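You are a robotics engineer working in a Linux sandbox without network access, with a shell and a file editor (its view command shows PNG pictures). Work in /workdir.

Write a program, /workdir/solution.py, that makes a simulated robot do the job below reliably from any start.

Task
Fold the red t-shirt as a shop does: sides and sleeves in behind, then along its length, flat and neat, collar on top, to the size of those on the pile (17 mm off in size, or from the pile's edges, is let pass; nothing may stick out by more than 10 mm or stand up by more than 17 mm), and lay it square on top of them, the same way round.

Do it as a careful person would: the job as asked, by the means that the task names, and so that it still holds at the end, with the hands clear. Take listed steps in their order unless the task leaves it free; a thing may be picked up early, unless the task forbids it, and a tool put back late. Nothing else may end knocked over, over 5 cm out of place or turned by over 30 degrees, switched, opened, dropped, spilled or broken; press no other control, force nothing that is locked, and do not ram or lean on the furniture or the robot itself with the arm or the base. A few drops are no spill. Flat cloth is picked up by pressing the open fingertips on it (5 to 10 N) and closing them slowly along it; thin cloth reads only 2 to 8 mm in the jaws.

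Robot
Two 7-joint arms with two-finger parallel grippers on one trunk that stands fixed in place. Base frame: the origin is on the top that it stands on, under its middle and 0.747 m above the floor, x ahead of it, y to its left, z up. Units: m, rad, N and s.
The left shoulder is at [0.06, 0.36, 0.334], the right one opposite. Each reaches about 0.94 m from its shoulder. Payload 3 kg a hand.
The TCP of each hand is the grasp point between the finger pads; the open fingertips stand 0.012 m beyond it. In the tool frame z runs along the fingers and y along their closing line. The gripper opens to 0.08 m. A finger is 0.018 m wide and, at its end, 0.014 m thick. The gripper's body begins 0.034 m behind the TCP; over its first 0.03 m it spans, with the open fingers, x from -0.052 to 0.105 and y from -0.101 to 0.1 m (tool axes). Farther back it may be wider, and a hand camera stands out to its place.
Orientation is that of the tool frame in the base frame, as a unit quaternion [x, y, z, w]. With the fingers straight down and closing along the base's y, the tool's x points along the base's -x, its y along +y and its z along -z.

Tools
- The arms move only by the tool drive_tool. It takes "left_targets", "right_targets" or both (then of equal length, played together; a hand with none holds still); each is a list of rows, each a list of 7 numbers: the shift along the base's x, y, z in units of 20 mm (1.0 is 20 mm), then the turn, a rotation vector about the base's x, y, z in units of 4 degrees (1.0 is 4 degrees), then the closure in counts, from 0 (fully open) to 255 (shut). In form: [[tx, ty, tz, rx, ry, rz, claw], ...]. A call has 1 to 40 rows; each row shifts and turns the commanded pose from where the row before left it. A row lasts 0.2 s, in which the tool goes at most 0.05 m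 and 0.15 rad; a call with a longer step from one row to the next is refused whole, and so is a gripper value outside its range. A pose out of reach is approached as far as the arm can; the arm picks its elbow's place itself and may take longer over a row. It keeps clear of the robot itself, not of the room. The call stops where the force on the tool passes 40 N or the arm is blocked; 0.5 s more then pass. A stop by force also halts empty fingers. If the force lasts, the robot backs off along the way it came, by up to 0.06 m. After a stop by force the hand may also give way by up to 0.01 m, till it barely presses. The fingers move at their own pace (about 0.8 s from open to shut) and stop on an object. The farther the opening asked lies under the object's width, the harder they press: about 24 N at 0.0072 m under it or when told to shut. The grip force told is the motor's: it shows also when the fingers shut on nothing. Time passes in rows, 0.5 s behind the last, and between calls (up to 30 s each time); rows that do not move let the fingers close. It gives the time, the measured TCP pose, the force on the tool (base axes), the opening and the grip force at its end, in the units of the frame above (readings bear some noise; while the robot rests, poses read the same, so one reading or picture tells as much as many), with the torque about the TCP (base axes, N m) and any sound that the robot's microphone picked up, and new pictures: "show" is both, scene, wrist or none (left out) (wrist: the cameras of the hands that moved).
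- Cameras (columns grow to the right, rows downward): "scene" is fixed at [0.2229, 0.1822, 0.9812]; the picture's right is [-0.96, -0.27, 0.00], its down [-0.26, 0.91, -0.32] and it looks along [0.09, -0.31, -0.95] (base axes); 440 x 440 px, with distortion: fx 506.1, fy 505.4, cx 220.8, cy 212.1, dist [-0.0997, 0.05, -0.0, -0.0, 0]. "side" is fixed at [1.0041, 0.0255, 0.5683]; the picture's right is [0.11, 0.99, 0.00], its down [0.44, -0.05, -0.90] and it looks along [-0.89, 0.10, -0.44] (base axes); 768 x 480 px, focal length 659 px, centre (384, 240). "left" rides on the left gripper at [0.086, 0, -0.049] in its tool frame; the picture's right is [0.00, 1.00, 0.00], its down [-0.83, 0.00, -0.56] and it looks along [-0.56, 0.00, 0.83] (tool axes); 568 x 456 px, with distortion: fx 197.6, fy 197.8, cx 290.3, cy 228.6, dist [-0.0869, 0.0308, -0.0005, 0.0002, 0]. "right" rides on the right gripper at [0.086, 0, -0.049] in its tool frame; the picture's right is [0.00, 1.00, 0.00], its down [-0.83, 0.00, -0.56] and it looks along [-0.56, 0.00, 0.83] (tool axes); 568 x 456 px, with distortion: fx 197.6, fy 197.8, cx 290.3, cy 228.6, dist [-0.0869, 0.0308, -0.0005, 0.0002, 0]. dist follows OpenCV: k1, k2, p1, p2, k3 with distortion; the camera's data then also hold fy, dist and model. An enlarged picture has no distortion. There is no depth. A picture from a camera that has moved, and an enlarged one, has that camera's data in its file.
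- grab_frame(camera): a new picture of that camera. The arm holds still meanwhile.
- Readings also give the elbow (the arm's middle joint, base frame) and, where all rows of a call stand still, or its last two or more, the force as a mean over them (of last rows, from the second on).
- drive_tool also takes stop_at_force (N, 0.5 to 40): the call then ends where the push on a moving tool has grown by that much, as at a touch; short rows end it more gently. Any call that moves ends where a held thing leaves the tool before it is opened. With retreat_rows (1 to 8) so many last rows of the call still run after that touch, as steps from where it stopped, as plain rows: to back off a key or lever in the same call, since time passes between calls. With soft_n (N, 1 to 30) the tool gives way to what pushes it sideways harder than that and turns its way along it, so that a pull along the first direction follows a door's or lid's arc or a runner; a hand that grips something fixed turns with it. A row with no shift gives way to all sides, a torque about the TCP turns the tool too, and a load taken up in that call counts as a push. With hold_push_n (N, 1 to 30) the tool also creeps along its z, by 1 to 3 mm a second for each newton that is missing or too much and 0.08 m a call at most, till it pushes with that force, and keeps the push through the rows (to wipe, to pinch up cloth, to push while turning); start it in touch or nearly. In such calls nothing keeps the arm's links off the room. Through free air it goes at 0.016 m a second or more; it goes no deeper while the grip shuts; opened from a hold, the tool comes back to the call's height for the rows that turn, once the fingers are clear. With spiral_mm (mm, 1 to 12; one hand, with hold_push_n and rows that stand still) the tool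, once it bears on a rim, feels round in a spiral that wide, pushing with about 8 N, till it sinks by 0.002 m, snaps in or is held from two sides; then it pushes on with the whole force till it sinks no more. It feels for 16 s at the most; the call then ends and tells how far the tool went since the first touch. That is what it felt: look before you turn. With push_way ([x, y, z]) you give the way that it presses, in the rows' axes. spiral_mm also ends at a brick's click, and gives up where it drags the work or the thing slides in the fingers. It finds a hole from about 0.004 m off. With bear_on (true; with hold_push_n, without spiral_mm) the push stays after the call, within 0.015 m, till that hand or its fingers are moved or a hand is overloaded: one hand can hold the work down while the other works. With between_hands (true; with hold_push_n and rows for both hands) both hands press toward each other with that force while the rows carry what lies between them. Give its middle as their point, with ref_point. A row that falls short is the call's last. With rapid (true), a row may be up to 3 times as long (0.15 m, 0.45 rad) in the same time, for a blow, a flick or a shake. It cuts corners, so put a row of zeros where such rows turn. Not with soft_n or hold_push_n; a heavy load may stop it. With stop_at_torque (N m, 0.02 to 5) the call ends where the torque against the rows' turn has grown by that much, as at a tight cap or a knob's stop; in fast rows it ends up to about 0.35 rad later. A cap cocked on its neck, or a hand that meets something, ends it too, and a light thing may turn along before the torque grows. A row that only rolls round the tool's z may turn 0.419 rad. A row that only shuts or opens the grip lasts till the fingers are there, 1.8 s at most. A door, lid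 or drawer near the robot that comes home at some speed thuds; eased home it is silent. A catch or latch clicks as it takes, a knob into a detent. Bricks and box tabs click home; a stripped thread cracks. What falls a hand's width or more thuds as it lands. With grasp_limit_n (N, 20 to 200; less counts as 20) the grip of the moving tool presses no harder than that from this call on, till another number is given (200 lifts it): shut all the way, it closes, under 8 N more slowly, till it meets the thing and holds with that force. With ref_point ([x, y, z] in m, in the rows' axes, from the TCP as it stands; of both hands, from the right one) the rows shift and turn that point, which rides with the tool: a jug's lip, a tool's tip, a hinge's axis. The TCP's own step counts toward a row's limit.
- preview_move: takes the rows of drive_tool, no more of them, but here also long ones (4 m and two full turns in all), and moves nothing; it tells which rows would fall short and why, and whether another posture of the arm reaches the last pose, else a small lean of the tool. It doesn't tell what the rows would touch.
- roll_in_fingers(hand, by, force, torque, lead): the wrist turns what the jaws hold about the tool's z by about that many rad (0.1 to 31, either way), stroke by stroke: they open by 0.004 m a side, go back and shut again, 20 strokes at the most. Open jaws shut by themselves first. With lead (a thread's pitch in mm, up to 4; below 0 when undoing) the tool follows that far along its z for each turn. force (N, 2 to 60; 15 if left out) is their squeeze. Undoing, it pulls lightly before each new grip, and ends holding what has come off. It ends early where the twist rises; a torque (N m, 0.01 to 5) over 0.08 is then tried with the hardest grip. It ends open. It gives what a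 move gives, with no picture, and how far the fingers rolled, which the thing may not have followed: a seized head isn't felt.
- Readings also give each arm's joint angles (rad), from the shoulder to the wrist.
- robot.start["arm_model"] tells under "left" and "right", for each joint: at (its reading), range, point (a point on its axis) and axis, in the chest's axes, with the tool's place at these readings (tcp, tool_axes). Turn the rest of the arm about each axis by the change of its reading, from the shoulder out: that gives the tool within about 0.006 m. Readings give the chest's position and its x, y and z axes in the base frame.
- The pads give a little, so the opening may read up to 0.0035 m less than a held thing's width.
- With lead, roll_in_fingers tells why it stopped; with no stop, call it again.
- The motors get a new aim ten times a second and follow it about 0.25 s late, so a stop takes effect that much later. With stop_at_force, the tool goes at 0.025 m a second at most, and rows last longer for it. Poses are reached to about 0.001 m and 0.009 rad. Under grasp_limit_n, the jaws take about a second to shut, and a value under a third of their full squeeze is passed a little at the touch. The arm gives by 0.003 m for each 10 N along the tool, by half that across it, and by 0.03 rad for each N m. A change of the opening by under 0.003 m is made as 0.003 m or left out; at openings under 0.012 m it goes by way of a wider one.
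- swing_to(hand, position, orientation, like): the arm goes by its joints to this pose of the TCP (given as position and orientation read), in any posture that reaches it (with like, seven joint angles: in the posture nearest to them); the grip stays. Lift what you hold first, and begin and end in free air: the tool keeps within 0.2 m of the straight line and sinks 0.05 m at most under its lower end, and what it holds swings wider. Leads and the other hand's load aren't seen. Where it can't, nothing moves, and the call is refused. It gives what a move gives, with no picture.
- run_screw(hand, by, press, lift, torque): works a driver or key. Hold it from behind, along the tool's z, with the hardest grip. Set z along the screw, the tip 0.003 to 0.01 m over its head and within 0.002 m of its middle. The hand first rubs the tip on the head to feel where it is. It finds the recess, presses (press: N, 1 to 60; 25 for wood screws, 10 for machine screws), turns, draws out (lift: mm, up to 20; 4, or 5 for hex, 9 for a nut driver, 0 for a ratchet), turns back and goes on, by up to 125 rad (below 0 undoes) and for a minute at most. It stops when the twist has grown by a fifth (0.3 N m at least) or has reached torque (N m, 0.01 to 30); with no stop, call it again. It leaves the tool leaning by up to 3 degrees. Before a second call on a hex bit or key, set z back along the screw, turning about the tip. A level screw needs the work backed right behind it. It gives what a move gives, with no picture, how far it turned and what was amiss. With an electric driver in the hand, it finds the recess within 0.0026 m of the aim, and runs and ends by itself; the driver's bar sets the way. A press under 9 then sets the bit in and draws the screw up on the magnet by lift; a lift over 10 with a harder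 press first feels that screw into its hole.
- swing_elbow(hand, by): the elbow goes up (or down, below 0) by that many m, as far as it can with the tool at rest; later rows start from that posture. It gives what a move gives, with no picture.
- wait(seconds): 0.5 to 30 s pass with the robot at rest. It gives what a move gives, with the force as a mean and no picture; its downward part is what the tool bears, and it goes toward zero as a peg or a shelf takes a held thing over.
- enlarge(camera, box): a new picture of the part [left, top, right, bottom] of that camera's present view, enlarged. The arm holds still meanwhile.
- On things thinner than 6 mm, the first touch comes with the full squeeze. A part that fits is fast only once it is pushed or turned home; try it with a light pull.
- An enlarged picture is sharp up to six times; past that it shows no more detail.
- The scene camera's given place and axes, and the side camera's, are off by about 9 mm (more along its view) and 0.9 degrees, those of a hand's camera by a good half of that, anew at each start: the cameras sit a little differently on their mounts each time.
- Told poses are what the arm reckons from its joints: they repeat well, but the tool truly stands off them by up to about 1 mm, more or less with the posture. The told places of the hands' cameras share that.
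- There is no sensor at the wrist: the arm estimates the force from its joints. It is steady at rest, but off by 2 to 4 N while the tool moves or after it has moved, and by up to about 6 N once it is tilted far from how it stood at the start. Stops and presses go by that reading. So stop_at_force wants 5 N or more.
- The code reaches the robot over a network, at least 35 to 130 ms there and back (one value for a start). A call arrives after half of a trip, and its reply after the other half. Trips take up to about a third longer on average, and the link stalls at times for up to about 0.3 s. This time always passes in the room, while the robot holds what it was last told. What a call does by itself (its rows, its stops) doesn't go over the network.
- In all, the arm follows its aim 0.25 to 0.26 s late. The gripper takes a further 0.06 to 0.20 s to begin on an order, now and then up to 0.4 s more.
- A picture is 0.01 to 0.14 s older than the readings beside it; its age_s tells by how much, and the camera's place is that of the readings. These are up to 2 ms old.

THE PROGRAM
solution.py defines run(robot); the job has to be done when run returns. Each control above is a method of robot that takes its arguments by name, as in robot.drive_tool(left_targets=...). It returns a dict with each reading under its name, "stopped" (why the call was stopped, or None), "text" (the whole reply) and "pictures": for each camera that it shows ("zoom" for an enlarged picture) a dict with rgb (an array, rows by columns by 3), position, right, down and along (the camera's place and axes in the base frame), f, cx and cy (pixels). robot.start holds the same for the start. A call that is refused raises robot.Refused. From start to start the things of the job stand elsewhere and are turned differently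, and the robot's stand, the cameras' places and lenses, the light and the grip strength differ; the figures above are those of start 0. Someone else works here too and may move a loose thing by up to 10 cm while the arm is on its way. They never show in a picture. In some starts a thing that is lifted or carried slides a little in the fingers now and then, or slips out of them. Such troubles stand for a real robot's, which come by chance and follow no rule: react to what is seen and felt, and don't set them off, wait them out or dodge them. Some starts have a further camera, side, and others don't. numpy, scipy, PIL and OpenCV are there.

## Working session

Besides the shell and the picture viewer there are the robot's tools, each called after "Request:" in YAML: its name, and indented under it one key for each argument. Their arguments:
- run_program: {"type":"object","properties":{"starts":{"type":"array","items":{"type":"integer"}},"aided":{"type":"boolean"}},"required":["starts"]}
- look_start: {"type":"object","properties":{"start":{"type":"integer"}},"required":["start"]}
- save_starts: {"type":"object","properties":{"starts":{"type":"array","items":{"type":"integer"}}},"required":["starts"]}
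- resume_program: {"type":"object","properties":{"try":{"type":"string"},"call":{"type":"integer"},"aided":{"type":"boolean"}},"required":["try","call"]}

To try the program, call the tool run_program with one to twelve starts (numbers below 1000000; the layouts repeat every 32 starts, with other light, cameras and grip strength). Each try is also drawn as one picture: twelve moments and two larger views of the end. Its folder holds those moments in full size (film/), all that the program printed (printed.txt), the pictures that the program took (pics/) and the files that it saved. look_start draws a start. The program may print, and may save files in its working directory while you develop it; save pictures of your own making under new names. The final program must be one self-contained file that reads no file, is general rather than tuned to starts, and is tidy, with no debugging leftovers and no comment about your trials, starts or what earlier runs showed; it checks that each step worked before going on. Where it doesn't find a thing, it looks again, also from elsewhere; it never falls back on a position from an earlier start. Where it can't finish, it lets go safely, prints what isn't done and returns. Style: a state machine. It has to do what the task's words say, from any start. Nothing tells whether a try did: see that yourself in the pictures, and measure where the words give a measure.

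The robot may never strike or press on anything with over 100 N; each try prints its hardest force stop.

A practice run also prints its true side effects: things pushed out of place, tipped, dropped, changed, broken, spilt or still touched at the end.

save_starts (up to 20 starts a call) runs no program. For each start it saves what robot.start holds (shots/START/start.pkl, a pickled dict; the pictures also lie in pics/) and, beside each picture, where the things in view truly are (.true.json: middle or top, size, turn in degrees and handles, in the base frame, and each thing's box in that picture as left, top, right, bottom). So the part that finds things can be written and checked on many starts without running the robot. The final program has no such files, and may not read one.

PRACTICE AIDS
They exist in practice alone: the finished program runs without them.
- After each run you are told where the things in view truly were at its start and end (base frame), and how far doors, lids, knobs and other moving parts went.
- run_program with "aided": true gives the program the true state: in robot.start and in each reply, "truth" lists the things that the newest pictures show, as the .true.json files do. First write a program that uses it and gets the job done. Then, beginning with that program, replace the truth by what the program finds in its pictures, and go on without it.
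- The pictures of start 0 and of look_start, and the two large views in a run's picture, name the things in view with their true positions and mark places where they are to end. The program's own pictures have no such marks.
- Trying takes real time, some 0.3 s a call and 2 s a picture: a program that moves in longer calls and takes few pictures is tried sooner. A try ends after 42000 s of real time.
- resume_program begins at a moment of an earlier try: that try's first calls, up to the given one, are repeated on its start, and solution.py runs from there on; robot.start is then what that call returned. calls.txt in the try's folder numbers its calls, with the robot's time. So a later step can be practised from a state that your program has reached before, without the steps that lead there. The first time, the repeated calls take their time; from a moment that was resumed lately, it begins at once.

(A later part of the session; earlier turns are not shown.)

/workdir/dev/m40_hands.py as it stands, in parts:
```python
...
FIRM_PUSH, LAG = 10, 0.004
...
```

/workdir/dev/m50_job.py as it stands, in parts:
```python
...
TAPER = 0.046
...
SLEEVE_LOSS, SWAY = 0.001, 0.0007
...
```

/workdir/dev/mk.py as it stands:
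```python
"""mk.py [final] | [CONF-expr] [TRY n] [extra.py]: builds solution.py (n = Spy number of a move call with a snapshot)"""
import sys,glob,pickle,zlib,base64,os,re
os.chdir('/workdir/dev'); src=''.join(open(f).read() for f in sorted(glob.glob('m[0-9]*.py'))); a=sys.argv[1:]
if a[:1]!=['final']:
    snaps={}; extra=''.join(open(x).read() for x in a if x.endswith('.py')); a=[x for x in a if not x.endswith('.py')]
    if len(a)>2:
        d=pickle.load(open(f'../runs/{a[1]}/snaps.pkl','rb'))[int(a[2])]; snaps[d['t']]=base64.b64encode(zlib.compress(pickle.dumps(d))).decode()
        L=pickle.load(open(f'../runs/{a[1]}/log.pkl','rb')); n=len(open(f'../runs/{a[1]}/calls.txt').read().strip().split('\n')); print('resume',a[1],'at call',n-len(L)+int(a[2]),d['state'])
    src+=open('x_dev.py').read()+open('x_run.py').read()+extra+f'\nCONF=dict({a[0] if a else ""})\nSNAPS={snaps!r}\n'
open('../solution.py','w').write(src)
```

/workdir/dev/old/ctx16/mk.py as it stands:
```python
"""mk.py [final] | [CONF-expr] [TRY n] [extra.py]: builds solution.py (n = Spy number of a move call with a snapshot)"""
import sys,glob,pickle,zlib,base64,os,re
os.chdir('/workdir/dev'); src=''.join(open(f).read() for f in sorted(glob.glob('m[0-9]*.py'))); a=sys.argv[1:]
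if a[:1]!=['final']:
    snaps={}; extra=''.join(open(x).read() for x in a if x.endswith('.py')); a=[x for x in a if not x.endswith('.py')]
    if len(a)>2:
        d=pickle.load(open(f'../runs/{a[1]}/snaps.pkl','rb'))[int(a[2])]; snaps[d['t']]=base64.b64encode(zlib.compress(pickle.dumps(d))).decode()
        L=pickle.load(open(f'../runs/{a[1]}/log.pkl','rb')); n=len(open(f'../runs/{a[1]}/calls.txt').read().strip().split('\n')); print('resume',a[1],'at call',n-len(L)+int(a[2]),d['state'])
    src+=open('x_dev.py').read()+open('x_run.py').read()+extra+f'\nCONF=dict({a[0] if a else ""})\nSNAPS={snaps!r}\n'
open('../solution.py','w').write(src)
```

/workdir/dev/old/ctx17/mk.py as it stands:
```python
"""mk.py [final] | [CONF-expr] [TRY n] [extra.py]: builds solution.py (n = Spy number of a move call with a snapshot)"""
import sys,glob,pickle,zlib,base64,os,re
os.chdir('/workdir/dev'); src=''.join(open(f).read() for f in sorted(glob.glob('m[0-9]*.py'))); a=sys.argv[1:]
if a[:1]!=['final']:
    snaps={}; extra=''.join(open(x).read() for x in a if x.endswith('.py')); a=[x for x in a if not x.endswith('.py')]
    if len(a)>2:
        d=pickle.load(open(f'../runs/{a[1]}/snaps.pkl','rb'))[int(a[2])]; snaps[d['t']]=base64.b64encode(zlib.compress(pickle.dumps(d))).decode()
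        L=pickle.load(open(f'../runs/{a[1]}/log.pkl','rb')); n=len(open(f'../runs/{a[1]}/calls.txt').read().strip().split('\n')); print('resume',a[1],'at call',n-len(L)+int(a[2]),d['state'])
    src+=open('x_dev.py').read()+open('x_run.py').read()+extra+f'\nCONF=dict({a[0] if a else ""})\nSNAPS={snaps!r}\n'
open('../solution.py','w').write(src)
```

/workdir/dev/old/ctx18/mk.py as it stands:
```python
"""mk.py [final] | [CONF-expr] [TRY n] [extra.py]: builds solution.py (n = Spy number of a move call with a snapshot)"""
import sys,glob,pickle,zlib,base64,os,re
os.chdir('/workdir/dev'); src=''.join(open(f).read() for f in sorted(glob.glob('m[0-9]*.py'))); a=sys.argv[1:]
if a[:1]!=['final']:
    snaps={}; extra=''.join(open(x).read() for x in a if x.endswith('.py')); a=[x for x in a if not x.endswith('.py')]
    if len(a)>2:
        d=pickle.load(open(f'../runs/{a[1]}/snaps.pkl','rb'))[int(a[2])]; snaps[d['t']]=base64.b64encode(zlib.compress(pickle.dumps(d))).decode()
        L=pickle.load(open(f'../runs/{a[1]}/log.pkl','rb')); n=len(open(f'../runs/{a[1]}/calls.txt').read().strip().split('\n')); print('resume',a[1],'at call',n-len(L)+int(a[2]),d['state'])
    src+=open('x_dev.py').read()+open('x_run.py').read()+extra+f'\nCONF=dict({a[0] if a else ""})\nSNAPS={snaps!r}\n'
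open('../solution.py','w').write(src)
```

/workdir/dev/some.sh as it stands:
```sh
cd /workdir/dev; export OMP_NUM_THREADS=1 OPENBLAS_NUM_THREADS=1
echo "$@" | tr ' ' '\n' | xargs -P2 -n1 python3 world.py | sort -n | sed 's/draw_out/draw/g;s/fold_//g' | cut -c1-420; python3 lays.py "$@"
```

```bash
cd /workdir/dev; cat sm.sh; sh sm.sh 079 | cut -c1-900; for d in ../runs/079_*; do echo $(basename $d) $(grep -c '^#' $d/notes.txt) $(tail -1 $d/notes.txt); done
```

```text
# sm.sh RUN: one line of states for each try
for d in /workdir/runs/$1_start*; do echo "== $(basename $d): $(grep '^#\|^END\|HALT\|CRASH' $d/notes.txt | awk '/^#/{ if($3=="inspect") printf "(%s) ",$9; else if($3!~/survey|gauge|align_cameras|make_room|check_folds|measure_pile|size_up|locate_pile|finish/) printf "%s:%s ",$3,substr($2,3,length($2)-3); next}{printf "%s ",$0}' | sed 's/fold_//g;s/lay_by_//g;s/_out//g')"; grep '^PRINT\|^TEXT\|Error' $d/notes.txt | sed "s,^TEXT [0-9]*,TEXT," | cut -c1-150 | uniq -c; done
== 079_start359: () draw:46 gather:46 () draw:67 () spread:84 () spread:99 () smooth:118 slide:118 () smooth:131 () smooth:148 () smooth:164 () side:178 side:195 length:210 check_packet:227 slide:230 check_packet:247 fetch_pile:250 check_packet:272 carry:275 check_pile:292 pat:300 check_pile:329 pat:336 check_pile:363 return_pile:370 check_pile:384 pat:393 check_pile:416 END t 624.8 w 5005 
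      1 PRINT edges beyond those of the pile: [[-5, -13], [4, 1]] mm, standing up: 20 mm
      1 PRINT edges beyond those of the pile: [[2, -11], [3, 2]] mm, standing up: 12 mm
      1 PRINT edges beyond those of the pile: [[3, -7], [3, 2]] mm, standing up: 11 mm
      1 PRINT edges beyond those of the pile: [[-1, -3], [2, 2]] mm, standing up: 12 mm
      1 PRINT edges beyond those of the pile: [[0, -3], [2, 2]] mm, standing up: 10 mm
      1 PRINT Done: the red t-shirt lies folded on the pile.
== 079_start363: () draw:46 () spread:62 () spread:79 () smooth:98 slide:98 () smooth:111 () smooth:127 () side:141 side:157 slide:157 side:174 length:190 slide:190 length:206 check_packet:225 fetch_pile:228 check_packet:250 carry:253 check_pile:271 pat:279 check_pile:304 pat:311 check_pile:337 pat:344 check_pile:370 return_pile:377 check_pile:390 pat:399 check_pile:425 END t 650.8 w 4940 
      1 PRINT edges beyond those of the pile: [[-15, 0], [10, 3]] mm, standing up: 30 mm
      1 PRINT edges beyond those of the pile: [[-6, 0], [5, 3]] mm, standing up: 17 mm
      1 PRINT edges beyond those of the pile: [[-4, 1], [6, 6]] mm, standing up: 12 mm
      1 PRINT edges beyond those of the pile: [[-4, 1], [5, 7]] mm, standing up: 10 mm
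      1 PRINT edges beyond those of the pile: [[-1, -5], [4, 2]] mm, standing up: 12 mm
      1 PRINT edges beyond those of the pile: [[0, -5], [5, 2]] mm, standing up: 10 mm
      1 PRINT Done: the red t-shirt lies folded on the pile.
== 079_start366: () draw:73 () spread:90 () spread:107 () smooth:124 slide:124 () smooth:139 () side:154 side:169 slide:169 side:184 length:199 slide:199 length:215 recover:230 length:236 check_packet:256 slide:259 check_packet:275 fetch_pile:278 recover:293 check_packet:297 fetch_pile:300 check_packet:319 carry:322 check_pile:339 pat:347 check_pile:371 pat:378 check_pile:400 return_pile:407 check_pile:419 END t 660.3 w 4313 
      1 PRINT fold_length: not enough reach for the right arm near [0.19 0.05 0.02]
      1 PRINT fetch_pile: a move was stopped: stopped in row 2 (left hand): the force on the tool passed its limit at 44 N (the readings are from after the st
      1 PRINT edges beyond those of the pile: [[-14, 10], [-9, -1]] mm, standing up: 24 mm
      1 PRINT edges beyond those of the pile: [[-6, 10], [-9, -1]] mm, standing up: 12 mm
      1 PRINT edges beyond those of the pile: [[-5, 10], [-8, -1]] mm, standing up: 11 mm
      1 PRINT edges beyond those of the pile: [[4, 1], [-5, -4]] mm, standing up: 11 mm
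      1 PRINT Done: the red t-shirt lies folded on the pile.
== 079_start367: () draw:46 () spread:63 () smooth:83 slide:83 () smooth:98 () smooth:113 () side:127 side:142 slide:142 smooth:158 recover:175 () draw:180 gather:180 () draw:205 () draw:222 () spread:238 () spread:255 () smooth:273 slide:273 () smooth:286 () side:302 side:318 slide:318 side:333 length:349 slide:349 length:365 check_packet:384 fetch_pile:387 check_packet:409 carry:412 check_pile:429 pat:437 check_pile:464 return_pile:471 check_pile:484 END t 730.5 w 5188 
      1 PRINT check_folds: the t-shirt has lost its shape
      1 PRINT edges beyond those of the pile: [[-8, 4], [1, 1]] mm, standing up: 22 mm
      1 PRINT edges beyond those of the pile: [[2, 4], [-1, 1]] mm, standing up: 10 mm
      1 PRINT edges beyond those of the pile: [[6, 3], [2, 0]] mm, standing up: 7 mm
      1 PRINT Done: the red t-shirt lies folded on the pile.
== 079_start369: () draw:71 () spread:88 () spread:106 () smooth:126 slide:126 () smooth:140 () side:156 side:171 slide:171 side:187 length:202 slide:202 length:219 check_packet:238 slide:241 recover:246 check_packet:252 slide:255 check_packet:271 fetch_pile:274 check_packet:294 carry:297 check_pile:314 pat:322 check_pile:340 pat:347 check_pile:364 pat:371 check_pile:389 return_pile:396 check_pile:409 pat:418 check_pile:436 pat:443 check_pile:466 END t 649.5 w 4597 
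      1 PRINT slide: the t-shirt is no longer where it was seen
      1 PRINT edges beyond those of the pile: [[-22, 5], [-3, -5]] mm, standing up: 20 mm
      1 PRINT edges beyond those of the pile: [[-16, 8], [-3, -6]] mm, standing up: 17 mm
      1 PRINT edges beyond those of the pile: [[-11, 6], [-3, -6]] mm, standing up: 19 mm
      1 PRINT edges beyond those of the pile: [[-11, 8], [-2, -6]] mm, standing up: 11 mm
      1 PRINT edges beyond those of the pile: [[2, 0], [-1, -2]] mm, standing up: 12 mm
      1 PRINT edges beyond those of the pile: [[2, -2], [-1, -2]] mm, standing up: 13 mm
      1 PRINT edges beyond those of the pile: [[1, -2], [0, -2]] mm, standing up: 7 mm
      1 PRINT Done: the red t-shirt lies folded on the pile.
== 079_start370: recover:68 () draw:97 gather:97 () draw:116 () spread:133 () smooth:150 slide:150 () smooth:165 () smooth:180 () side:194 side:209 length:226 check_packet:244 slide:247 check_packet:264 carry:267 check_pile:286 pat:294 check_pile:317 pat:324 check_pile:347 pat:354 check_pile:376 recover:383 () gather:387 () draw:410 () draw:427 () spread:444 recover:457 () spread:461 () smooth:477 slide:477 () spread:490 draw:490 () spread:507 () spread:523 recover:536 () spread:540 recover:553 () spread:557 () draw:573 () draw:590 () spread:606 () spread:623 () draw:640 () spread:657 () spread:674 () smooth:692 slide:692 () smooth:708 () turn_round:722 () spread:738 () spread:755 () smooth:774 slide:774 () smooth:788 () spread:804 () spread:822 () smooth:839 slide:839 () smooth:855 () smooth:869 () smooth:883 () side:898 side:915 slide:915 side:929 length:944 slide:944 length:961 HALT E
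      1 PRINT make_room: a move was stopped: stopped in row 3 (right hand): the force on the tool passed its limit at 97 N (the readings are from after the st
      1 PRINT edges beyond those of the pile: [[-9, -10], [10, -22]] mm, standing up: 26 mm
      1 PRINT edges beyond those of the pile: [[-4, -9], [9, -21]] mm, standing up: 20 mm
      1 PRINT edges beyond those of the pile: [[-2, -8], [10, -21]] mm, standing up: 18 mm
      1 PRINT edges beyond those of the pile: [[-2, -8], [10, -21]] mm, standing up: 15 mm
      1 PRINT check_pile: the t-shirt does not lie flat and square on the pile
      3 PRINT spread: a pinch took no cloth
== 079_start372: () draw:46 gather:46 () draw:64 () spread:80 () spread:97 () smooth:115 slide:115 () smooth:128 () side:143 side:158 slide:158 side:173 length:188 check_packet:205 slide:208 check_packet:225 slide:228 check_packet:245 fetch_pile:248 check_packet:269 carry:272 recover:288 check_pile:292 recover:294 check_pile:297 recover:299 check_pile:302 recover:304 check_pile:307 recover:308 check_pile:311 recover:312 check_pile:315 recover:316 check_pile:319 recover:320 check_pile:323 recover:324 check_pile:327 recover:328 check_pile:331 recover:332 check_pile:335 recover:336 check_pile:339 recover:340 check_pile:343 recover:344 check_pile:347 recover:348 check_pile:351 recover:352 check_pile:355 recover:356 HALT END t 510.3 w 4232 
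      1 TEXT right hand out of reach, approached as far as the arm can: row 2 (row 2: the arm would meet the robot's body; short by 0.026 m and 0.0 rad)
      1 TEXT right hand out of reach, approached as far as the arm can: row 1 (row 1: the arm would meet the robot's body; short by 0.054 m and 0.122 rad)
      1 PRINT carry: a move was stopped: a hand fell short
      1 TEXT right hand out of reach, approached as far as the arm can: row 1 (row 1: the arm would meet the robot's body; short by 0.027 m and 0.0 rad)
      1 TEXT right hand out of reach, approached as far as the arm can: row 1 (row 1: the arm would meet the robot's body; short by 0.052 m and 0.122 rad)
      1 TEXT right hand out of reach, approached as far as the arm can: row 1 (row 1: the arm would meet the robot's body; short by 0.023 m and 0.087 rad)
      1 TEXT right hand out of reach, approached as far as the arm can: row 1 (row 1: the arm would meet the robot's body; short by 0.046 m and 0.175 rad)
      1 PRINT check_pile: a move was stopped: a hand fell short
      1 TEXT right hand out of reach, approached as far as the arm can: row 1 (row 1: the arm would meet the robot's body; short by 0.027 m and 0.0 rad)
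      1 TEXT right hand out of reach, approached as far as the arm can: row 1 (row 1: the arm would meet the robot's body; short by 0.052 m and 0.122 rad)
      1 TEXT right hand out of reach, approached as far as the arm can: row 1 (row 1: the arm would meet the robot's body; short by 0.026 m and 0.105 rad)
      1 TEXT right hand out of reach, approached as far as the arm can: row 1 (row 1: the arm would meet the robot's body; short by 0.052 m and 0.209 rad)
      1 PRINT check_pile: a move was stopped: a hand fell short
      1 TEXT right hand out of reach, approached as far as the arm can: row 1 (row 1: the arm would meet the robot's body; short by 0.027 m and 0.0 rad)
      1 TEXT right hand out of reach, approached as far as the arm can: row 1 (row 1: the arm would meet the robot's body; short by 0.052 m and 0.122 rad)
      1 TEXT right hand out of reach, approached as far as the arm can: row 1 (row 1: the arm would meet the robot's body; short by 0.031 m and 0.122 rad)
      1 TEXT right hand out of reach, approached as far as the arm can: row 1 (row 1: the arm would meet the robot's body; short by 0.061 m and 0.227 rad)
      1 PRINT check_pile: a move was stopped: a hand fell short
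      1 TEXT right hand out of reach, approached as far as the arm can: row 1 (row 1: the arm would meet the robot's body; short by 0.027 m and 0.0 rad)
      1 TEXT right hand out of reach, approached as far as the arm can: row 1 (row 1: the arm would meet the robot's body; short by 0.052 m and 0.122 rad)
      1 TEXT right hand out of reach, approached as far as the arm can: row 1 (row 1: the arm would meet the robot's body; short by 0.037 m and 0.14 rad)
      1 PRINT check_pile: a move was stopped: a hand fell short
      1 TEXT right hand out of reach, approached as far as the arm can: row 1 (row 1: the arm would meet the robot's body; short by 0.027 m and 0.0 rad)
      1 TEXT right hand out of reach, approached as far as the arm can: row 1 (row 1: the arm would meet the robot's body; short by 0.052 m and 0.122 rad)
      1 TEXT right hand out of reach, approached as far as the arm can: row 1 (row 1: the arm would meet the robot's body; short by 0.037 m and 0.14 rad)
      1 PRINT check_pile: a move was stopped: a hand fell short
      1 TEXT right hand out of reach, approached as far as the arm can: row 1 (row 1: the arm would meet the robot's body; short by 0.027 m and 0.0 rad)
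      1 TEXT right hand out of reach, approached as far as the arm can: row 1 (row 1: the arm would meet the robot's body; short by 0.052 m and 0.122 rad)
      1 TEXT right hand out of reach, approached as far as the arm can: row 1 (row 1: the arm would meet the robot's body; short by 0.037 m and 0.14 rad)
      1 PRINT check_pile: a move was stopped: a hand fell short
      1 TEXT right hand out of reach, approached as far as the arm can: row 1 (row 1: the arm would meet the robot's body; short by 0.027 m and 0.0 rad)
      1 TEXT right hand out of reach, approached as far as the arm can: row 1 (row 1: the arm would meet the robot's body; short by 0.052 m and 0.122 rad)
      1 TEXT right hand out of reach, approached as far as the arm can: row 1 (row 1: the arm would meet the robot's body; short by 0.037 m and 0.14 rad)
      1 PRINT check_pile: a move was stopped: a hand fell short
      1 TEXT right hand out of reach, approached as far as the arm can: row 1 (row 1: the arm would meet the robot's body; short by 0.027 m and 0.0 rad)
      1 TEXT right hand out of reach, approached as far as the arm can: row 1 (row 1: the arm would meet the robot's body; short by 0.052 m and 0.122 rad)
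      1 TEXT right hand out of reach, approached as far as the arm can: row 1 (row 1: the arm would meet the robot's body; short by 0.037 m and 0.14 rad)
      1 PRINT check_pile: a move was stopped: a hand fell short
      1 TEXT right hand out of reach, approached as far as the arm can: row 1 (row 1: the arm would meet the robot's body; short by 0.027 m and 0.0 rad)
      1 TEXT right hand out of reach, approached as far as the arm can: row 1 (row 1: the arm would meet the robot's body; short by 0.052 m and 0.122 rad)
      1 TEXT right hand out of reach, approached as far as the arm can: row 1 (row 1: the arm would meet the robot's body; short by 0.037 m and 0.14 rad)
      1 PRINT check_pile: a move was stopped: a hand fell short
      1 TEXT right hand out of reach, approached as far as the arm can: row 1 (row 1: the arm would meet the robot's body; short by 0.027 m and 0.0 rad)
      1 TEXT right hand out of reach, approached as far as the arm can: row 1 (row 1: the arm would meet the robot's body; short by 0.052 m and 0.122 rad)
      1 TEXT right hand out of reach, approached as far as the arm can: row 1 (row 1: the arm would meet the robot's body; short by 0.037 m and 0.14 rad)
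      1 PRINT check_pile: a move was stopped: a hand fell short
      1 TEXT right hand out of reach, approached as far as the arm can: row 1 (row 1: the arm would meet the robot's body; short by 0.027 m and 0.0 rad)
      1 TEXT right hand out of reach, approached as far as the arm can: row 1 (row 1: the arm would meet the robot's body; short by 0.052 m and 0.122 rad)
      1 TEXT right hand out of reach, approached as far as the arm can: row 1 (row 1: the arm would meet the robot's body; short by 0.037 m and 0.14 rad)
      1 PRINT check_pile: a move was stopped: a hand fell short
      1 TEXT right hand out of reach, approached as far as the arm can: row 1 (row 1: the arm would meet the robot's body; short by 0.027 m and 0.0 rad)
      1 TEXT right hand out of reach, approached as far as the arm can: row 1 (row 1: the arm would meet the robot's body; short by 0.052 m and 0.122 rad)
      1 TEXT right hand out of reach, approached as far as the arm can: row 1 (row 1: the arm would meet the robot's body; short by 0.037 m and 0.14 rad)
      1 PRINT check_pile: a move was stopped: a hand fell short
      1 TEXT right hand out of reach, approached as far as the arm can: row 1 (row 1: the arm would meet the robot's body; short by 0.027 m and 0.0 rad)
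      1 TEXT right hand out of reach, approached as far as the arm can: row 1 (row 1: the arm would meet the robot's body; short by 0.052 m and 0.122 rad)
      1 TEXT right hand out of reach, approached as far as the arm can: row 1 (row 1: the arm would meet the robot's body; short by 0.037 m and 0.14 rad)
      1 PRINT check_pile: a move was stopped: a hand fell short
      1 TEXT right hand out of reach, approached as far as the arm can: row 1 (row 1: the arm would meet the robot's body; short by 0.027 m and 0.0 rad)
      1 TEXT right hand out of reach, approached as far as the arm can: row 1 (row 1: the arm would meet the robot's body; short by 0.052 m and 0.122 rad)
      1 TEXT right hand out of reach, approached as far as the arm can: row 1 (row 1: the arm would meet the robot's body; short by 0.037 m and 0.14 rad)
      1 PRINT check_pile: a move was stopped: a hand fell short
      1 TEXT right hand out of reach, approached as far as the arm can: row 1 (row 1: the arm would meet the robot's body; short by 0.027 m and 0.0 rad)
      1 TEXT right hand out of reach, approached as far as the arm can: row 1 (row 1: the arm would meet the robot's body; short by 0.052 m and 0.122 rad)
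      1 TEXT right hand out of reach, approached as far as the arm can: row 1 (row 1: the arm would meet the robot's body; short by 0.037 m and 0.14 rad)
      1 PRINT check_pile: a move was stopped: a hand fell short
      1 TEXT right hand out of reach, approached as far as the arm can: row 1 (row 1: the arm would meet the robot's body; short by 0.027 m and 0.0 rad)
      1 TEXT right hand out of reach, approached as far as the arm can: row 1 (row 1: the arm would meet the robot's body; short by 0.052 m and 0.122 rad)
      1 TEXT right hand out of reach, approached as far as the arm can: row 1 (row 1: the arm would meet the robot's body; short by 0.037 m and 0.14 rad)
      1 PRINT check_pile: a move was stopped: a hand fell short
== 079_start375: () draw:46 () spread:63 () spread:81 () smooth:99 slide:99 () smooth:113 () side:128 side:143 slide:143 side:158 length:173 slide:173 length:189 check_packet:208 slide:211 check_packet:228 fetch_pile:231 check_packet:251 carry:254 check_pile:271 pat:279 check_pile:304 pat:311 check_pile:334 pat:341 check_pile:367 return_pile:374 check_pile:386 END t 550.4 w 4205 
      1 PRINT edges beyond those of the pile: [[-13, -4], [-8, -5]] mm, standing up: 19 mm
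      1 PRINT edges beyond those of the pile: [[-6, -3], [-8, -5]] mm, standing up: 14 mm
      1 PRINT edges beyond those of the pile: [[-5, -3], [-8, -6]] mm, standing up: 12 mm
      1 PRINT edges beyond those of the pile: [[-5, -3], [-8, -5]] mm, standing up: 11 mm
      1 PRINT edges beyond those of the pile: [[-1, -5], [-3, -6]] mm, standing up: 11 mm
      1 PRINT Done: the red t-shirt lies folded on the pile.
== 079_start376: () draw:46 () spread:62 () smooth:80 slide:80 () smooth:93 () side:107 side:124 length:141 slide:141 length:158 recover:172 length:178 check_packet:197 carry:200 check_pile:218 recover:226 () gather:230 () draw:256 () draw:272 () spread:288 () spread:306 () smooth:323 slide:323 () smooth:336 () smooth:352 () smooth:367 () smooth:381 () spread:395 () spread:413 () draw:430 () spread:447 () spread:463 () smooth:481 slide:481 () smooth:495 () smooth:509 () smooth:523 () smooth:537 () side:551 side:567 length:583 slide:583 length:598 check_packet:617 slide:620 check_packet:636 carry:639 check_pile:657 pat:665 check_pile:687 pat:694 check_pile:717 pat:724 check_pile:750 recover:757 () gather:761 () draw:786 () draw:801 () spread:817 () spread:835 () draw:852 () spread:869 () spread:887 recover:902 () spread:906 recover:920 () spread:924 () draw:941 () HALT END t 1441.7 w 9006
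      1 PRINT fold_length: a pinch took no cloth
      1 PRINT edges beyond those of the pile: [[-6, 1], [19, 14]] mm, standing up: 19 mm
      1 PRINT check_pile: the t-shirt does not lie flat and square on the pile
      1 PRINT edges beyond those of the pile: [[-10, -1], [7, 18]] mm, standing up: 20 mm
      1 PRINT edges beyond those of the pile: [[-3, -1], [5, 18]] mm, standing up: 15 mm
      1 PRINT edges beyond those of the pile: [[-3, 0], [5, 18]] mm, standing up: 12 mm
      1 PRINT edges beyond those of the pile: [[-1, 0], [4, 18]] mm, standing up: 12 mm
      1 PRINT check_pile: the t-shirt does not lie flat and square on the pile
      2 PRINT spread: a pinch took no cloth
== 079_start379: () draw:72 () spread:87 () spread:105 () smooth:123 slide:123 () smooth:136 () side:152 side:167 slide:167 side:183 length:198 check_packet:214 slide:217 check_packet:234 carry:237 check_pile:253 pat:261 check_pile:285 pat:292 check_pile:316 pat:323 check_pile:347 return_pile:354 check_pile:367 pat:376 check_pile:399 pat:406 check_pile:429 END t 589.1 w 5122 
      1 PRINT edges beyond those of the pile: [[-9, 2], [12, -5]] mm, standing up: 26 mm
      1 PRINT edges beyond those of the pile: [[-1, 2], [9, -6]] mm, standing up: 18 mm
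      1 PRINT edges beyond those of the pile: [[1, 3], [9, -7]] mm, standing up: 15 mm
      1 PRINT edges beyond those of the pile: [[2, 3], [10, -7]] mm, standing up: 13 mm
      1 PRINT edges beyond those of the pile: [[4, 1], [2, 2]] mm, standing up: 13 mm
      1 PRINT edges beyond those of the pile: [[4, 1], [1, 2]] mm, standing up: 12 mm
      1 PRINT edges beyond those of the pile: [[4, 2], [0, 2]] mm, standing up: 13 mm
      1 PRINT Done: the red t-shirt lies folded on the pile.
== 079_start380: () draw:74 () spread:91 () smooth:109 slide:109 () smooth:123 recover:131 () smooth:137 () smooth:155 () side:169 side:185 slide:185 side:200 length:216 slide:216 length:233 check_packet:250 slide:253 check_packet:271 carry:274 check_pile:290 pat:298 check_pile:327 return_pile:334 check_pile:348 END t 490.4 w 3473 
      1 TEXTrefused 128 swing_to it found no way there; nothing moved
      1 PRINT smooth: not enough gap for the other arm near [0.28 0.23 0.01]
      1 TEXTrefused 142 swing_to it found no way there; nothing moved
      1 PRINT edges beyond those of the pile: [[-6, -13], [-4, -2]] mm, standing up: 21 mm
      1 PRINT edges beyond those of the pile: [[1, -10], [-8, -2]] mm, standing up: 11 mm
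      1 PRINT edges beyond those of the pile: [[-2, -5], [-5, -4]] mm, standing up: 11 mm
      1 PRINT Done: the red t-shirt lies folded on the pile.
== 079_start383: () draw:46 () spread:63 () smooth:81 slide:81 () smooth:95 () smooth:111 () side:125 side:139 slide:139 side:154 length:171 slide:171 length:187 check_packet:206 slide:209 recover:214 check_packet:222 slide:225 check_packet:240 carry:243 check_pile:260 pat:268 check_pile:292 pat:299 check_pile:324 recover:331 () gather:335 () draw:359 () draw:375 () spread:392 () smooth:409 slide:409 () smooth:423 () smooth:437 () smooth:451 () smooth:465 () spread:480 () spread:497 () smooth:518 slide:518 () smooth:531 () side:547 side:563 slide:563 side:579 length:596 slide:596 length:613 check_packet:631 slide:634 check_packet:651 carry:654 check_pile:671 pat:679 check_pile:705 pat:712 check_pile:737 pat:744 check_pile:750 pat:757 check_pile:775 recover:782 () gather:786 () draw:810 () draw:826 () spread:843 () spread:860 () draw:879 () spread:896 () spread:912 () smooth:930 slide:930
      1 PRINT slide: the t-shirt is no longer where it was seen
      1 PRINT edges beyond those of the pile: [[-9, -16], [-1, -9]] mm, standing up: 21 mm
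      1 PRINT edges beyond those of the pile: [[-1, -14], [-1, -9]] mm, standing up: 13 mm
      1 PRINT edges beyond those of the pile: [[-1, -14], [-2, -8]] mm, standing up: 11 mm
      1 PRINT check_pile: the t-shirt does not lie flat and square on the pile
      1 PRINT edges beyond those of the pile: [[-6, -4], [13, -7]] mm, standing up: 20 mm
      1 PRINT edges beyond those of the pile: [[4, -5], [13, -7]] mm, standing up: 15 mm
      1 PRINT edges beyond those of the pile: [[4, -6], [13, -7]] mm, standing up: 13 mm
      1 PRINT edges beyond those of the pile: [[4, -8], [14, -7]] mm, standing up: 13 mm
      1 PRINT edges beyond those of the pile: [[5, -8], [14, -7]] mm, standing up: 12 mm
      1 PRINT check_pile: the t-shirt does not lie flat and square on the pile
      1 PRINT smooth: a move was stopped: stopped in row 1 (left hand): the force on the tool passed its limit at 62 N (the readings are from after the stop);
079_start359 50 END t 624.8 w 5005
079_start363 50 END t 650.8 w 4940
079_start366 54 END t 660.3 w 4313
079_start367 68 END t 730.5 w 5188
079_start369 57 END t 649.5 w 4597
079_start370 125 END t 1544.1 w 9001
079_start372 74 END t 510.3 w 4232
079_start375 49 END t 550.4 w 4205
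079_start376 124 END t 1441.7 w 9006
079_start379 47 END t 589.1 w 5122
079_start380 45 END t 490.4 w 3473
079_start383 128 END t 1482.4 w 9001
```

```bash
cd /workdir/dev
python3 mk.py "go=go,wall=9000,free=FREE_STATES,most=dict(recover=16)" c12.py; (nice sh some.sh $(seq 0 31) > /tmp/w/all.txt 2>&1 &)
```

```text
(no output)
```

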